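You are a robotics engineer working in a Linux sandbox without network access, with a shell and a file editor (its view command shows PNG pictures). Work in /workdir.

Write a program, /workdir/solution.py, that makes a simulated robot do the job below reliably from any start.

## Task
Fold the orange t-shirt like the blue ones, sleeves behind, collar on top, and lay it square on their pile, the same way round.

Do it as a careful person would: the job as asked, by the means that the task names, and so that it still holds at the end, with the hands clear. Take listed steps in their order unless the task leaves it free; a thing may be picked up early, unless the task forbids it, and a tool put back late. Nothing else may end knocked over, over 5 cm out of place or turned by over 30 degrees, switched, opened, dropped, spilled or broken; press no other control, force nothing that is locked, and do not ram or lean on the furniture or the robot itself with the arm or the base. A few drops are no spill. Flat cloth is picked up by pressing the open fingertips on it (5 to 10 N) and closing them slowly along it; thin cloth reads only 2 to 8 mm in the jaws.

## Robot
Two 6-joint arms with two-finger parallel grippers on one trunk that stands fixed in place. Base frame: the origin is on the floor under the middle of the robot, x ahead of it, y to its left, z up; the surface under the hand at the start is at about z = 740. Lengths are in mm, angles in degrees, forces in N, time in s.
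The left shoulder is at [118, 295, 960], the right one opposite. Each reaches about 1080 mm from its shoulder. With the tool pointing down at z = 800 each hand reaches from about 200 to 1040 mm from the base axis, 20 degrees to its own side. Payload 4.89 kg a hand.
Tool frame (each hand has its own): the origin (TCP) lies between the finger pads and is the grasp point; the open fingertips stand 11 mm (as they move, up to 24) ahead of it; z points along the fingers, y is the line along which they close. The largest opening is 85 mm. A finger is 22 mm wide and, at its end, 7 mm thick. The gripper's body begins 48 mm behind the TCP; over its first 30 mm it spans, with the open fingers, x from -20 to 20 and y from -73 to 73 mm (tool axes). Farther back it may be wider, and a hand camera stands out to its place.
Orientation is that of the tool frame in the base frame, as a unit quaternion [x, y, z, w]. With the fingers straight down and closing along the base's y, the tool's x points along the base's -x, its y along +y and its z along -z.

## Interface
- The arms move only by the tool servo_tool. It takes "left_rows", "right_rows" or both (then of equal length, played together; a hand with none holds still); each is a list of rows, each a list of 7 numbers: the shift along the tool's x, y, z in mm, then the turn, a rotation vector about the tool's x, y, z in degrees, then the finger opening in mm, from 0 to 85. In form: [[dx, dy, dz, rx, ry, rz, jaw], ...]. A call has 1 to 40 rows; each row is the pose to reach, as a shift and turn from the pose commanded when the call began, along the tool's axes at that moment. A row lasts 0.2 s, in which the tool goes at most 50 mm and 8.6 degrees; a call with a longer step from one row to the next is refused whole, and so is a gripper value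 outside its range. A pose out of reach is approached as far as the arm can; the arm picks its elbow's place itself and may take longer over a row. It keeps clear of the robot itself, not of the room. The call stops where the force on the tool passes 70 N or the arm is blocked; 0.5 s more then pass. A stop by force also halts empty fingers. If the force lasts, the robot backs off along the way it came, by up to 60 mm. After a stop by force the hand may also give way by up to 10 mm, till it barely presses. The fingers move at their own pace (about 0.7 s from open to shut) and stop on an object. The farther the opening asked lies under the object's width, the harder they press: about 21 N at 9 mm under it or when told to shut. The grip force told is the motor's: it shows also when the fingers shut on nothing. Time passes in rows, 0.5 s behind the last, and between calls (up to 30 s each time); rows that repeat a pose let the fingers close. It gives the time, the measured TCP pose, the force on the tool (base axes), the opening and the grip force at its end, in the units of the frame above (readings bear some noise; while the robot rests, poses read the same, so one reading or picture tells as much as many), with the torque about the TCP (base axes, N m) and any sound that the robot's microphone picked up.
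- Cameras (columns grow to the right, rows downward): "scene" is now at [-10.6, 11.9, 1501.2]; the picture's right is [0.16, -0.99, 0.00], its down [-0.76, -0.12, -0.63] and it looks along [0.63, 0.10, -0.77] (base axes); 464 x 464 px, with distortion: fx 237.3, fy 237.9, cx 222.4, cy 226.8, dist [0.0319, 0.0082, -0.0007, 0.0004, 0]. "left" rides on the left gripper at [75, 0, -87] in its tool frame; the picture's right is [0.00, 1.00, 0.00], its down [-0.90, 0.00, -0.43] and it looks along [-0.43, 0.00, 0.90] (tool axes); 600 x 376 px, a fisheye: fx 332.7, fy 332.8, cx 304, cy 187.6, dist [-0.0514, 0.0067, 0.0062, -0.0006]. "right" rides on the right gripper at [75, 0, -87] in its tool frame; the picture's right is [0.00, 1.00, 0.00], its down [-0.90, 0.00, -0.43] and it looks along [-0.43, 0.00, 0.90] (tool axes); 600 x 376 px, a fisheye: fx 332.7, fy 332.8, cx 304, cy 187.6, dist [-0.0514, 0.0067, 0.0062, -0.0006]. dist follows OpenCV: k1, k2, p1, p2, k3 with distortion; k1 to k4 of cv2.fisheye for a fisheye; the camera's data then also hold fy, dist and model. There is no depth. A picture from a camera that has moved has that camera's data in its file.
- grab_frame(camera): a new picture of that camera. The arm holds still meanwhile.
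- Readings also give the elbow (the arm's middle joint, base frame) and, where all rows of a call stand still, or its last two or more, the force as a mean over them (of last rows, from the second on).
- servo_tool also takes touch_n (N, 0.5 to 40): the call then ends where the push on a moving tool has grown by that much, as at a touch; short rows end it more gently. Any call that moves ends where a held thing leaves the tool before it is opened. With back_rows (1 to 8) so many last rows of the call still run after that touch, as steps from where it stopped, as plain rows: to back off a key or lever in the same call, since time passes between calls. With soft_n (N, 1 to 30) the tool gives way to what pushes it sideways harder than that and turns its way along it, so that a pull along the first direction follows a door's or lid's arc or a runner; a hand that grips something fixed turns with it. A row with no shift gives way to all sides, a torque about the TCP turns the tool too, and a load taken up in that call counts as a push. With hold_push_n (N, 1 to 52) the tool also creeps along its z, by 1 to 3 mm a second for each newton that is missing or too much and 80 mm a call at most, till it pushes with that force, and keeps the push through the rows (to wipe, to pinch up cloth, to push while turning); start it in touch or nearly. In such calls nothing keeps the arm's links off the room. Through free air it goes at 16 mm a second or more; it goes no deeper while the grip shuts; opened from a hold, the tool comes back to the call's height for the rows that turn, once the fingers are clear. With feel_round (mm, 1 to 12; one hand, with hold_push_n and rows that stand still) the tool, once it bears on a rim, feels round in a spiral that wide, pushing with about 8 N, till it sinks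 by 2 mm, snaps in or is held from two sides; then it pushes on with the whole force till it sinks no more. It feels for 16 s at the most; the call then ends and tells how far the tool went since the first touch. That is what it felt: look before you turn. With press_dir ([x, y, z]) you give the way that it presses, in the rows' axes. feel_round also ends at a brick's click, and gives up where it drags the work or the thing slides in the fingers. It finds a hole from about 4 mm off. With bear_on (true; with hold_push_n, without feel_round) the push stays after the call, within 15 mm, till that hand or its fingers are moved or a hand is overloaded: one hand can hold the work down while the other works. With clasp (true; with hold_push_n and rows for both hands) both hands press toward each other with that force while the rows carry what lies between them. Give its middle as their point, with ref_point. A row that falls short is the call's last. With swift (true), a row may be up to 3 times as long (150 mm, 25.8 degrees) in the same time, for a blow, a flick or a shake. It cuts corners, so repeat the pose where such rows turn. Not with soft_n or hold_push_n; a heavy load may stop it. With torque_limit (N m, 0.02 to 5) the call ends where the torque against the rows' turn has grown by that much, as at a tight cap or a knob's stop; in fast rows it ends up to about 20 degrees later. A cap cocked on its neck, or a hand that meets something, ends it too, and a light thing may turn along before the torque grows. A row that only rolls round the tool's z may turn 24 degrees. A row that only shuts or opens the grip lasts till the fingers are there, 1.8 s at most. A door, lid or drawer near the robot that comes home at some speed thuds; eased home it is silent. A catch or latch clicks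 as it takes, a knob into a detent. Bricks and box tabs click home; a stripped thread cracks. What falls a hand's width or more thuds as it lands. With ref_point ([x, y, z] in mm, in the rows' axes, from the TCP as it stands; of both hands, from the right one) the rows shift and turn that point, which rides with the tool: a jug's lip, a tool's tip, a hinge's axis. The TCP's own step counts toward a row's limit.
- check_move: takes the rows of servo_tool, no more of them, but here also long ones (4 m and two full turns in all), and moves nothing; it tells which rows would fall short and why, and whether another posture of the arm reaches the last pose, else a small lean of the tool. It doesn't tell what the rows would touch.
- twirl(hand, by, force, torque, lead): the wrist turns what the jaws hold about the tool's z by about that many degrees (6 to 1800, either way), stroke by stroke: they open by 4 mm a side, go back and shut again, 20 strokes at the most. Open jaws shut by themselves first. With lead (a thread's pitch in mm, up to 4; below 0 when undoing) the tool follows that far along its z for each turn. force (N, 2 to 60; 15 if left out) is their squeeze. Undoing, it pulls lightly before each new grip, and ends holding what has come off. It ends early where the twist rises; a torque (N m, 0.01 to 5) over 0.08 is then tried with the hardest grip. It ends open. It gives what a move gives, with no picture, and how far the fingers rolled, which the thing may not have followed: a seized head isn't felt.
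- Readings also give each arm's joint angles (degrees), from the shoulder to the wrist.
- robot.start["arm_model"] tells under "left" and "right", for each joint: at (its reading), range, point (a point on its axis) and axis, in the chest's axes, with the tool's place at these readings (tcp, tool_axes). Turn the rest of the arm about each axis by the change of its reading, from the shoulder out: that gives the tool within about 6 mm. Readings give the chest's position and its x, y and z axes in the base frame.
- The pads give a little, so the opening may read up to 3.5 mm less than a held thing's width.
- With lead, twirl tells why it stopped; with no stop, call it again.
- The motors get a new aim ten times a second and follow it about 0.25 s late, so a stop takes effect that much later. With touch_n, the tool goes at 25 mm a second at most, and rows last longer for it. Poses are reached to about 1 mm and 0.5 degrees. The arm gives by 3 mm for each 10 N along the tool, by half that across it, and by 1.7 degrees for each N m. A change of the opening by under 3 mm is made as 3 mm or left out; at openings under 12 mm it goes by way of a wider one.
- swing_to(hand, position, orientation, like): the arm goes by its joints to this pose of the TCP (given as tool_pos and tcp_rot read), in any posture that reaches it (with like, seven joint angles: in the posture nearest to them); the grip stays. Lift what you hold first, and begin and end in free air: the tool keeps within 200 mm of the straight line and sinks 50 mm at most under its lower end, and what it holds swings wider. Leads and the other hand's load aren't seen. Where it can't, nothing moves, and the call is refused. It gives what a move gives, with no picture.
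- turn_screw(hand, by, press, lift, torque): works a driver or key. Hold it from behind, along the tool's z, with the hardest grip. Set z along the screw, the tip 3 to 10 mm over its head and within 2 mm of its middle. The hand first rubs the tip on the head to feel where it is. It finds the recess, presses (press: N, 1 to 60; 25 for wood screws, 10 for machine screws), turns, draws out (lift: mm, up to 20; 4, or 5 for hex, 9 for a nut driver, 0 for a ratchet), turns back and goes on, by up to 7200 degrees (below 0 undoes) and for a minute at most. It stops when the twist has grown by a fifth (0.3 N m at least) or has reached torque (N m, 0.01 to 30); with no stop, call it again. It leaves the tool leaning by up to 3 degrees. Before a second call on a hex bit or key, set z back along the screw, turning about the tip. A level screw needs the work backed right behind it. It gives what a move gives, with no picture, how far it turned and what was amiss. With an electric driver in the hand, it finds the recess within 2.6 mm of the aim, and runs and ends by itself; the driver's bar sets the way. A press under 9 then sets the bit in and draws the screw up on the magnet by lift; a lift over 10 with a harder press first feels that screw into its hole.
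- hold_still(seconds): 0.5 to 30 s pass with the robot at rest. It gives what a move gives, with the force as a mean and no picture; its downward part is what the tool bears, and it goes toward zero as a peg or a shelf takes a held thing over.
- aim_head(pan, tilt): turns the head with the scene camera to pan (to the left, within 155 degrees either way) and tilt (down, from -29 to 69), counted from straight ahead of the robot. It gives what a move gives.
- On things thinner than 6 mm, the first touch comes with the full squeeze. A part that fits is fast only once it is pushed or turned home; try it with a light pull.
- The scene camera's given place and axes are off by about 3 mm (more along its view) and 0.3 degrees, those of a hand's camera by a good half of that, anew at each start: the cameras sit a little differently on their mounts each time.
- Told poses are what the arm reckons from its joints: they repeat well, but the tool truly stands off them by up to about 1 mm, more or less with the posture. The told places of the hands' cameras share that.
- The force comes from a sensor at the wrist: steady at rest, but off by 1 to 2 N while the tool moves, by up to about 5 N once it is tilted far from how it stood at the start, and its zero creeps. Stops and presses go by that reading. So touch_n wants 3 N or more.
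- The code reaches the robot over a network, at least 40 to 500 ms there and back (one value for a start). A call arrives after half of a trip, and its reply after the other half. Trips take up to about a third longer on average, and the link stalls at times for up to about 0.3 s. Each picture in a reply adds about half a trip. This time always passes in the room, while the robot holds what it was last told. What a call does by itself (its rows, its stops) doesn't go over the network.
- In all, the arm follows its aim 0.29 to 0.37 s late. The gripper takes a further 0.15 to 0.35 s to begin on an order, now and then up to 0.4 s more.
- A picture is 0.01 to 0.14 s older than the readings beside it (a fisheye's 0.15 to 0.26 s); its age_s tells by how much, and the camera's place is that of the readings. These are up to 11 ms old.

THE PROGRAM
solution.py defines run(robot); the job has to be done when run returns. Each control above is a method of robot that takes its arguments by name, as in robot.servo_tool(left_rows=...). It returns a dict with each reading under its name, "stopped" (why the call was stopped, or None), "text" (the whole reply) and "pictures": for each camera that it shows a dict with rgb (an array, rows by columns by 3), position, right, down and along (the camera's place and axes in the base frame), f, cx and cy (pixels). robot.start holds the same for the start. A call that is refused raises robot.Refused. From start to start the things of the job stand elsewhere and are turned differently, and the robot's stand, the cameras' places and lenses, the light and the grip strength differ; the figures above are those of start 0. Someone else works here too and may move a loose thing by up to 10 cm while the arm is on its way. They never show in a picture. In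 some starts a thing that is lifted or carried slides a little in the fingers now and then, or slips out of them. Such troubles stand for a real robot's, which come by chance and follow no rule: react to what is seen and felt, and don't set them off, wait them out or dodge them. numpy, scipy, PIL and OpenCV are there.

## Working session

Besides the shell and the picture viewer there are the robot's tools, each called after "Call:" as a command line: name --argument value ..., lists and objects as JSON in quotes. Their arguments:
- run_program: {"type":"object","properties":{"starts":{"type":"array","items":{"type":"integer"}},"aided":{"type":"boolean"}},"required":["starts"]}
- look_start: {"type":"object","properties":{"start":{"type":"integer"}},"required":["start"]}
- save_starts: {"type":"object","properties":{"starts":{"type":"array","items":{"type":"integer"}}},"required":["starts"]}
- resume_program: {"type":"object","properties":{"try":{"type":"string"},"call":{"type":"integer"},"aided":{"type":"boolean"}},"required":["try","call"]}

Start 0 reads:
t: 0.0
left_tool_pos: [611.4, 525.7, 1074.1]
left_tcp_rot: [0.0, 1.0, 0.0, 0.0]
left_wrist_force: [0.0, 0.0, 0.0]
left_moment: [0.0, 0.0, 0.0]
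left_width: 85.1
left_gripper_force: 0.1
left_joint angles: [-24.6, 8.0, 0.0, 91.6, 99.5, 90.0, -24.6]
left_elbow: [115.9, 438.0, 1380.8]
right_tool_pos: [548.0, -114.2, 1091.0]
right_tcp_rot: [-0.001, 1.0, 0.002, 0.001]
right_wrist_force: [0.0, 0.0, 0.0]
right_moment: [0.0, 0.0, 0.0]
right_width: 85.1
right_gripper_force: 0.0
right_joint angles: [18.6, 9.4, 0.0, 87.4, 97.0, 89.8, 18.4]
right_elbow: [124.0, -390.8, 1378.9]
chest position: [0.1, 0.1, 960.2]
chest axes: [[1.0, 0.0004, 0.0], [-0.0004, 1.0, 0.0], [0.0, 0.0, 1.0]]
head pan, tilt: [8.9, 50.7]
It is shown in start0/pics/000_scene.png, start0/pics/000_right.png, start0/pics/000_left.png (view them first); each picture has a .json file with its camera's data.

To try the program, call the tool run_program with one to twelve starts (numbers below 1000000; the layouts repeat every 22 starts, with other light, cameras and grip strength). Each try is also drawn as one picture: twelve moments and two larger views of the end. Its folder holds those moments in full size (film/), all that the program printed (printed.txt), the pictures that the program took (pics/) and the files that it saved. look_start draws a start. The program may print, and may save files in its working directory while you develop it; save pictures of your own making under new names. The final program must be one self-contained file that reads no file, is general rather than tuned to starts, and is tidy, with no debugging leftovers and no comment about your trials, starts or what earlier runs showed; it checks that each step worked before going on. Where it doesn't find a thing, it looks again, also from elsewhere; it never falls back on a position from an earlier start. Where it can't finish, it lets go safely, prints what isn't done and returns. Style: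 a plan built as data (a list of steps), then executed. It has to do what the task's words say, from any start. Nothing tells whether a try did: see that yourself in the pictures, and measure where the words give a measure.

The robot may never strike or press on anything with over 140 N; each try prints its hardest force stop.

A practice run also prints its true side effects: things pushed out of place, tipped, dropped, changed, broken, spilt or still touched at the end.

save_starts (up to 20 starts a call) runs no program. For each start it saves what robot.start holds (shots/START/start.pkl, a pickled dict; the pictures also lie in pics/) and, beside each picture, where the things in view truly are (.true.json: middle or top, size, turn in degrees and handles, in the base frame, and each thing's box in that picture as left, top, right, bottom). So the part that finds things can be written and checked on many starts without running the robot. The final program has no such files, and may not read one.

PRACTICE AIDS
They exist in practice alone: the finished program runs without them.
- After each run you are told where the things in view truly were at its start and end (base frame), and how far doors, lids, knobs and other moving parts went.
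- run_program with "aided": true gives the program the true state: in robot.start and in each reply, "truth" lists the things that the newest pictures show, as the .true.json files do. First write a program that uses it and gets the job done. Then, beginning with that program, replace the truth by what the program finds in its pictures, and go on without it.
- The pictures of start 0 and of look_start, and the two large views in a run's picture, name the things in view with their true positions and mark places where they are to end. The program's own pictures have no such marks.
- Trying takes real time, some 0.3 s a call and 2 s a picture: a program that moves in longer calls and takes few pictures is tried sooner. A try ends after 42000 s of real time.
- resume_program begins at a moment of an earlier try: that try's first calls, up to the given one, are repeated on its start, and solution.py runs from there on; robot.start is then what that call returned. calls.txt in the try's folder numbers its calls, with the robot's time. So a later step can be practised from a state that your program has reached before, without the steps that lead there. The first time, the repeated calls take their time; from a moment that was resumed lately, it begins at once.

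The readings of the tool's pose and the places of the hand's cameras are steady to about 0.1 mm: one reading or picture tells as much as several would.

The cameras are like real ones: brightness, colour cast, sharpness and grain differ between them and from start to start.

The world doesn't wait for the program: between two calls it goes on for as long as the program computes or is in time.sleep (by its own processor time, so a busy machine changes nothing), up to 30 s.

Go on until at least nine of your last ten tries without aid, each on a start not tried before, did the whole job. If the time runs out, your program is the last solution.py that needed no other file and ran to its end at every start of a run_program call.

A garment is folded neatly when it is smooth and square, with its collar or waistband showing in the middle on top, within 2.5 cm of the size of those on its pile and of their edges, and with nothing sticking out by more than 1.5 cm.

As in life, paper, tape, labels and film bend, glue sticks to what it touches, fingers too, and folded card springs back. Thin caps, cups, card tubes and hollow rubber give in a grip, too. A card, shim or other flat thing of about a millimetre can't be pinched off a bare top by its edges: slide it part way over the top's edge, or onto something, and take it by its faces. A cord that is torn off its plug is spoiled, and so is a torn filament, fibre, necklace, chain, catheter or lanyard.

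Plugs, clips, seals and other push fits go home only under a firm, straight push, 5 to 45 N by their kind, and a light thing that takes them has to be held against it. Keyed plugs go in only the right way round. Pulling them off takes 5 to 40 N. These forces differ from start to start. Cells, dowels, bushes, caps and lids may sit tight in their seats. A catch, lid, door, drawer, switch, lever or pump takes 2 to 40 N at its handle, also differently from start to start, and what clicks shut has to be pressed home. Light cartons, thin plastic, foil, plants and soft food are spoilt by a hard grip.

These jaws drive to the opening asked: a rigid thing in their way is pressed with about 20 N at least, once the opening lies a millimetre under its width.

```bash
cd /workdir; ls -laR . | head -50; cat start0/pics/*.json; nproc; free -g; python3 -c "import cv2, scipy, numpy; print(cv2.__version__, scipy.__version__, numpy.__version__)"
```

```text
.:
total 16
drwxr-xr-x  4 agent agent 4096 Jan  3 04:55 .
drwxr-xr-x 22 root  root  4096 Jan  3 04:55 ..
drwxr-xr-x  2 agent agent 4096 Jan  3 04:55 pics
drwxr-xr-x  3 agent agent 4096 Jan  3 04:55 start0

./pics:
total 8
drwxr-xr-x 2 agent agent 4096 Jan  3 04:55 .
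drwxr-xr-x 4 agent agent 4096 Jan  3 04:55 ..

./start0:
total 12
drwxr-xr-x 3 agent agent 4096 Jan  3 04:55 .
drwxr-xr-x 4 agent agent 4096 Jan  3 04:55 ..
drwxr-xr-x 2 agent agent 4096 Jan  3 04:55 pics

./start0/pics:
total 868
drwxr-xr-x 2 agent agent   4096 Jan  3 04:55 .
drwxr-xr-x 3 agent agent   4096 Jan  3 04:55 ..
-rw-r--r-- 1 agent agent    268 Jan  1  1970 000_left.json
-rw-r--r-- 1 agent agent 255569 Jan  1  1970 000_left.png
-rw-r--r-- 1 agent agent    272 Jan  1  1970 000_right.json
-rw-r--r-- 1 agent agent 264107 Jan  1  1970 000_right.png
-rw-r--r-- 1 agent agent    273 Jan  1  1970 000_scene.json
-rw-r--r-- 1 agent agent 339976 Jan  1  1970 000_scene.png
{"position": [537.4, 525.5, 1161.7], "right": [0.001, 1.0, 0.001], "down": [0.9027, -0.0013, 0.4302], "along": [0.4302, 0.0004, -0.9027], "f": 332.7, "cx": 304.0, "cy": 187.6, "fy": 332.8, "dist": [-0.0514, 0.0067, 0.0062, -0.0006], "model": "fisheye", "age_s": 0.222}{"position": [473.6, -114.9, 1178.3], "right": [-0.0015, 1.0, 0.0047], "down": [0.9013, -0.0006, 0.4333], "along": [0.4333, 0.0049, -0.9013], "f": 332.7, "cx": 304.0, "cy": 187.6, "fy": 332.8, "dist": [-0.0514, 0.0067, 0.0062, -0.0006], "model": "fisheye", "age_s": 0.164}{"position": [-10.6, 11.9, 1501.2], "right": [0.1559, -0.9878, 0.0], "down": [-0.7644, -0.1207, -0.6333], "along": [0.6256, 0.0988, -0.7739], "f": 237.3, "cx": 222.4, "cy": 226.8, "fy": 237.9, "dist": [0.0319, 0.0082, -0.0007, 0.0004, 0], "model": "radial", "age_s": 0.019}2
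               total        used        free      shared  buff/cache   available
Mem:               3           0           3           0           0           3
Swap:              0           0           0
4.12.0 1.16.1 2.3.5
```

View /workdir/start0/pics/000_scene.png

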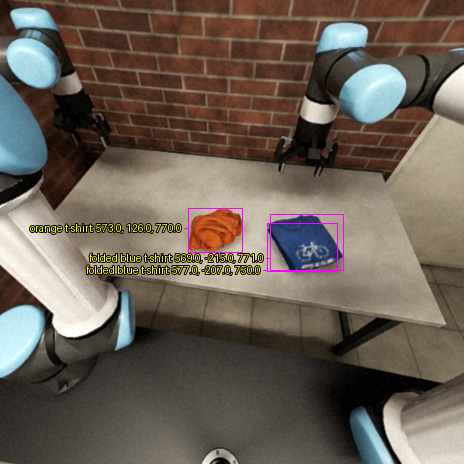

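View /workdir/start0/pics/000_right.png

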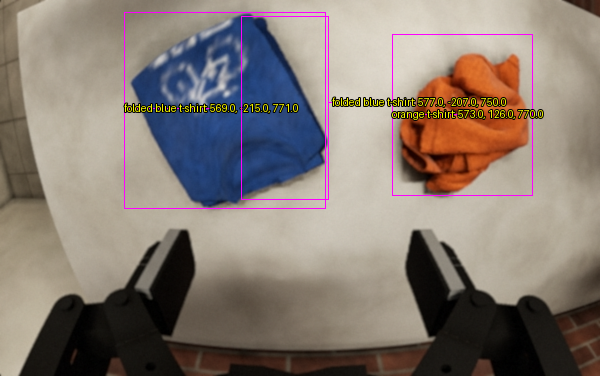

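View /workdir/start0/pics/000_left.png

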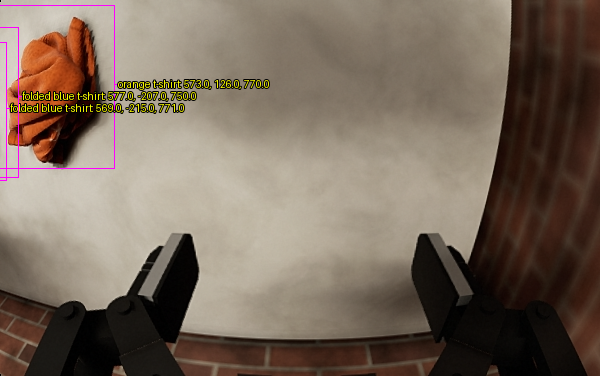

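Call:
save_starts --starts '[0,1,2,3,4,5,6,7,8,9,10,11,12,13,14,15,16,17,18,19]'

```text
shots/0: start.pkl, pics/000_scene.true.json, pics/000_right.true.json, pics/000_left.true.json
shots/1: start.pkl, pics/000_scene.true.json, pics/000_right.true.json, pics/000_left.true.json
shots/2: start.pkl, pics/000_scene.true.json, pics/000_right.true.json, pics/000_left.true.json
shots/3: start.pkl, pics/000_scene.true.json, pics/000_right.true.json, pics/000_left.true.json
shots/4: start.pkl, pics/000_scene.true.json, pics/000_right.true.json, pics/000_left.true.json
shots/5: start.pkl, pics/000_scene.true.json, pics/000_right.true.json, pics/000_left.true.json
shots/6: start.pkl, pics/000_scene.true.json, pics/000_right.true.json, pics/000_left.true.json
shots/7: start.pkl, pics/000_scene.true.json, pics/000_right.true.json, pics/000_left.true.json
shots/8: start.pkl, pics/000_scene.true.json, pics/000_right.true.json, pics/000_left.true.json
shots/9: start.pkl, pics/000_scene.true.json, pics/000_right.true.json, pics/000_left.true.json
shots/10: start.pkl, pics/000_scene.true.json, pics/000_right.true.json, pics/000_left.true.json
shots/11: start.pkl, pics/000_scene.true.json, pics/000_right.true.json, pics/000_left.true.json
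shots/12: start.pkl, pics/000_scene.true.json, pics/000_right.true.json, pics/000_left.true.json
shots/13: start.pkl, pics/000_scene.true.json, pics/000_right.true.json, pics/000_left.true.json
shots/14: start.pkl, pics/000_scene.true.json, pics/000_right.true.json, pics/000_left.true.json
shots/15: start.pkl, pics/000_scene.true.json, pics/000_right.true.json, pics/000_left.true.json
shots/16: start.pkl, pics/000_scene.true.json, pics/000_right.true.json, pics/000_left.true.json
shots/17: start.pkl, pics/000_scene.true.json, pics/000_right.true.json, pics/000_left.true.json
shots/18: start.pkl, pics/000_scene.true.json, pics/000_right.true.json, pics/000_left.true.json
shots/19: start.pkl, pics/000_scene.true.json, pics/000_right.true.json, pics/000_left.true.json
```

Call:
save_starts --starts '[20,21,22,23,24,25,26,27,28,29,30,31,32,33,34,35,36,37,38,39]'

```text
shots/20: start.pkl, pics/000_scene.true.json, pics/000_right.true.json, pics/000_left.true.json
shots/21: start.pkl, pics/000_scene.true.json, pics/000_right.true.json, pics/000_left.true.json
shots/22: start.pkl, pics/000_scene.true.json, pics/000_right.true.json, pics/000_left.true.json
shots/23: start.pkl, pics/000_scene.true.json, pics/000_right.true.json, pics/000_left.true.json
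shots/24: start.pkl, pics/000_scene.true.json, pics/000_right.true.json, pics/000_left.true.json
shots/25: start.pkl, pics/000_scene.true.json, pics/000_right.true.json, pics/000_left.true.json
shots/26: start.pkl, pics/000_scene.true.json, pics/000_right.true.json, pics/000_left.true.json
shots/27: start.pkl, pics/000_scene.true.json, pics/000_right.true.json, pics/000_left.true.json
shots/28: start.pkl, pics/000_scene.true.json, pics/000_right.true.json, pics/000_left.true.json
shots/29: start.pkl, pics/000_scene.true.json, pics/000_right.true.json, pics/000_left.true.json
shots/30: start.pkl, pics/000_scene.true.json, pics/000_right.true.json, pics/000_left.true.json
shots/31: start.pkl, pics/000_scene.true.json, pics/000_right.true.json, pics/000_left.true.json
shots/32: start.pkl, pics/000_scene.true.json, pics/000_right.true.json, pics/000_left.true.json
shots/33: start.pkl, pics/000_scene.true.json, pics/000_right.true.json, pics/000_left.true.json
shots/34: start.pkl, pics/000_scene.true.json, pics/000_right.true.json, pics/000_left.true.json
shots/35: start.pkl, pics/000_scene.true.json, pics/000_right.true.json, pics/000_left.true.json
shots/36: start.pkl, pics/000_scene.true.json, pics/000_right.true.json, pics/000_left.true.json
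shots/37: start.pkl, pics/000_scene.true.json, pics/000_right.true.json, pics/000_left.true.json
shots/38: start.pkl, pics/000_scene.true.json, pics/000_right.true.json, pics/000_left.true.json
shots/39: start.pkl, pics/000_scene.true.json, pics/000_right.true.json, pics/000_left.true.json
```

Call:
look_start --start 1

```text
t: 0.0
left_tool_pos: [549.0, 115.3, 1049.8]
left_tcp_rot: [-0.001, 1.0, 0.0, 0.001]
left_wrist_force: [0.0, 0.0, 0.0]
left_moment: [0.0, 0.0, 0.0]
left_width: 85.1
left_gripper_force: 0.1
left_joint angles: [18.5, 10.5, 0.0, 92.2, 102.8, 90.0, 18.6]
left_elbow: [131.0, 389.0, 1377.8]
right_tool_pos: [518.7, -435.5, 1068.3]
right_tcp_rot: [0.0, 1.0, 0.0, 0.0]
right_wrist_force: [0.0, 0.0, 0.0]
right_moment: [0.0, 0.0, 0.0]
right_width: 85.1
right_gripper_force: 0.0
right_joint angles: [-18.9, -6.3, 0.0, 106.9, 100.6, 90.0, -19.0]
right_elbow: [17.8, -398.1, 1382.0]
chest position: [0.2, -0.1, 959.9]
chest axes: [[1.0, 0.0004, 0.0], [-0.0004, 1.0, 0.0], [0.0, 0.0, 1.0]]
head pan, tilt: [-11.1, 47.6]
pictures: runs/003_start1/pics/000_scene.png, runs/003_start1/pics/000_right.png, runs/003_start1/pics/000_left.png
```

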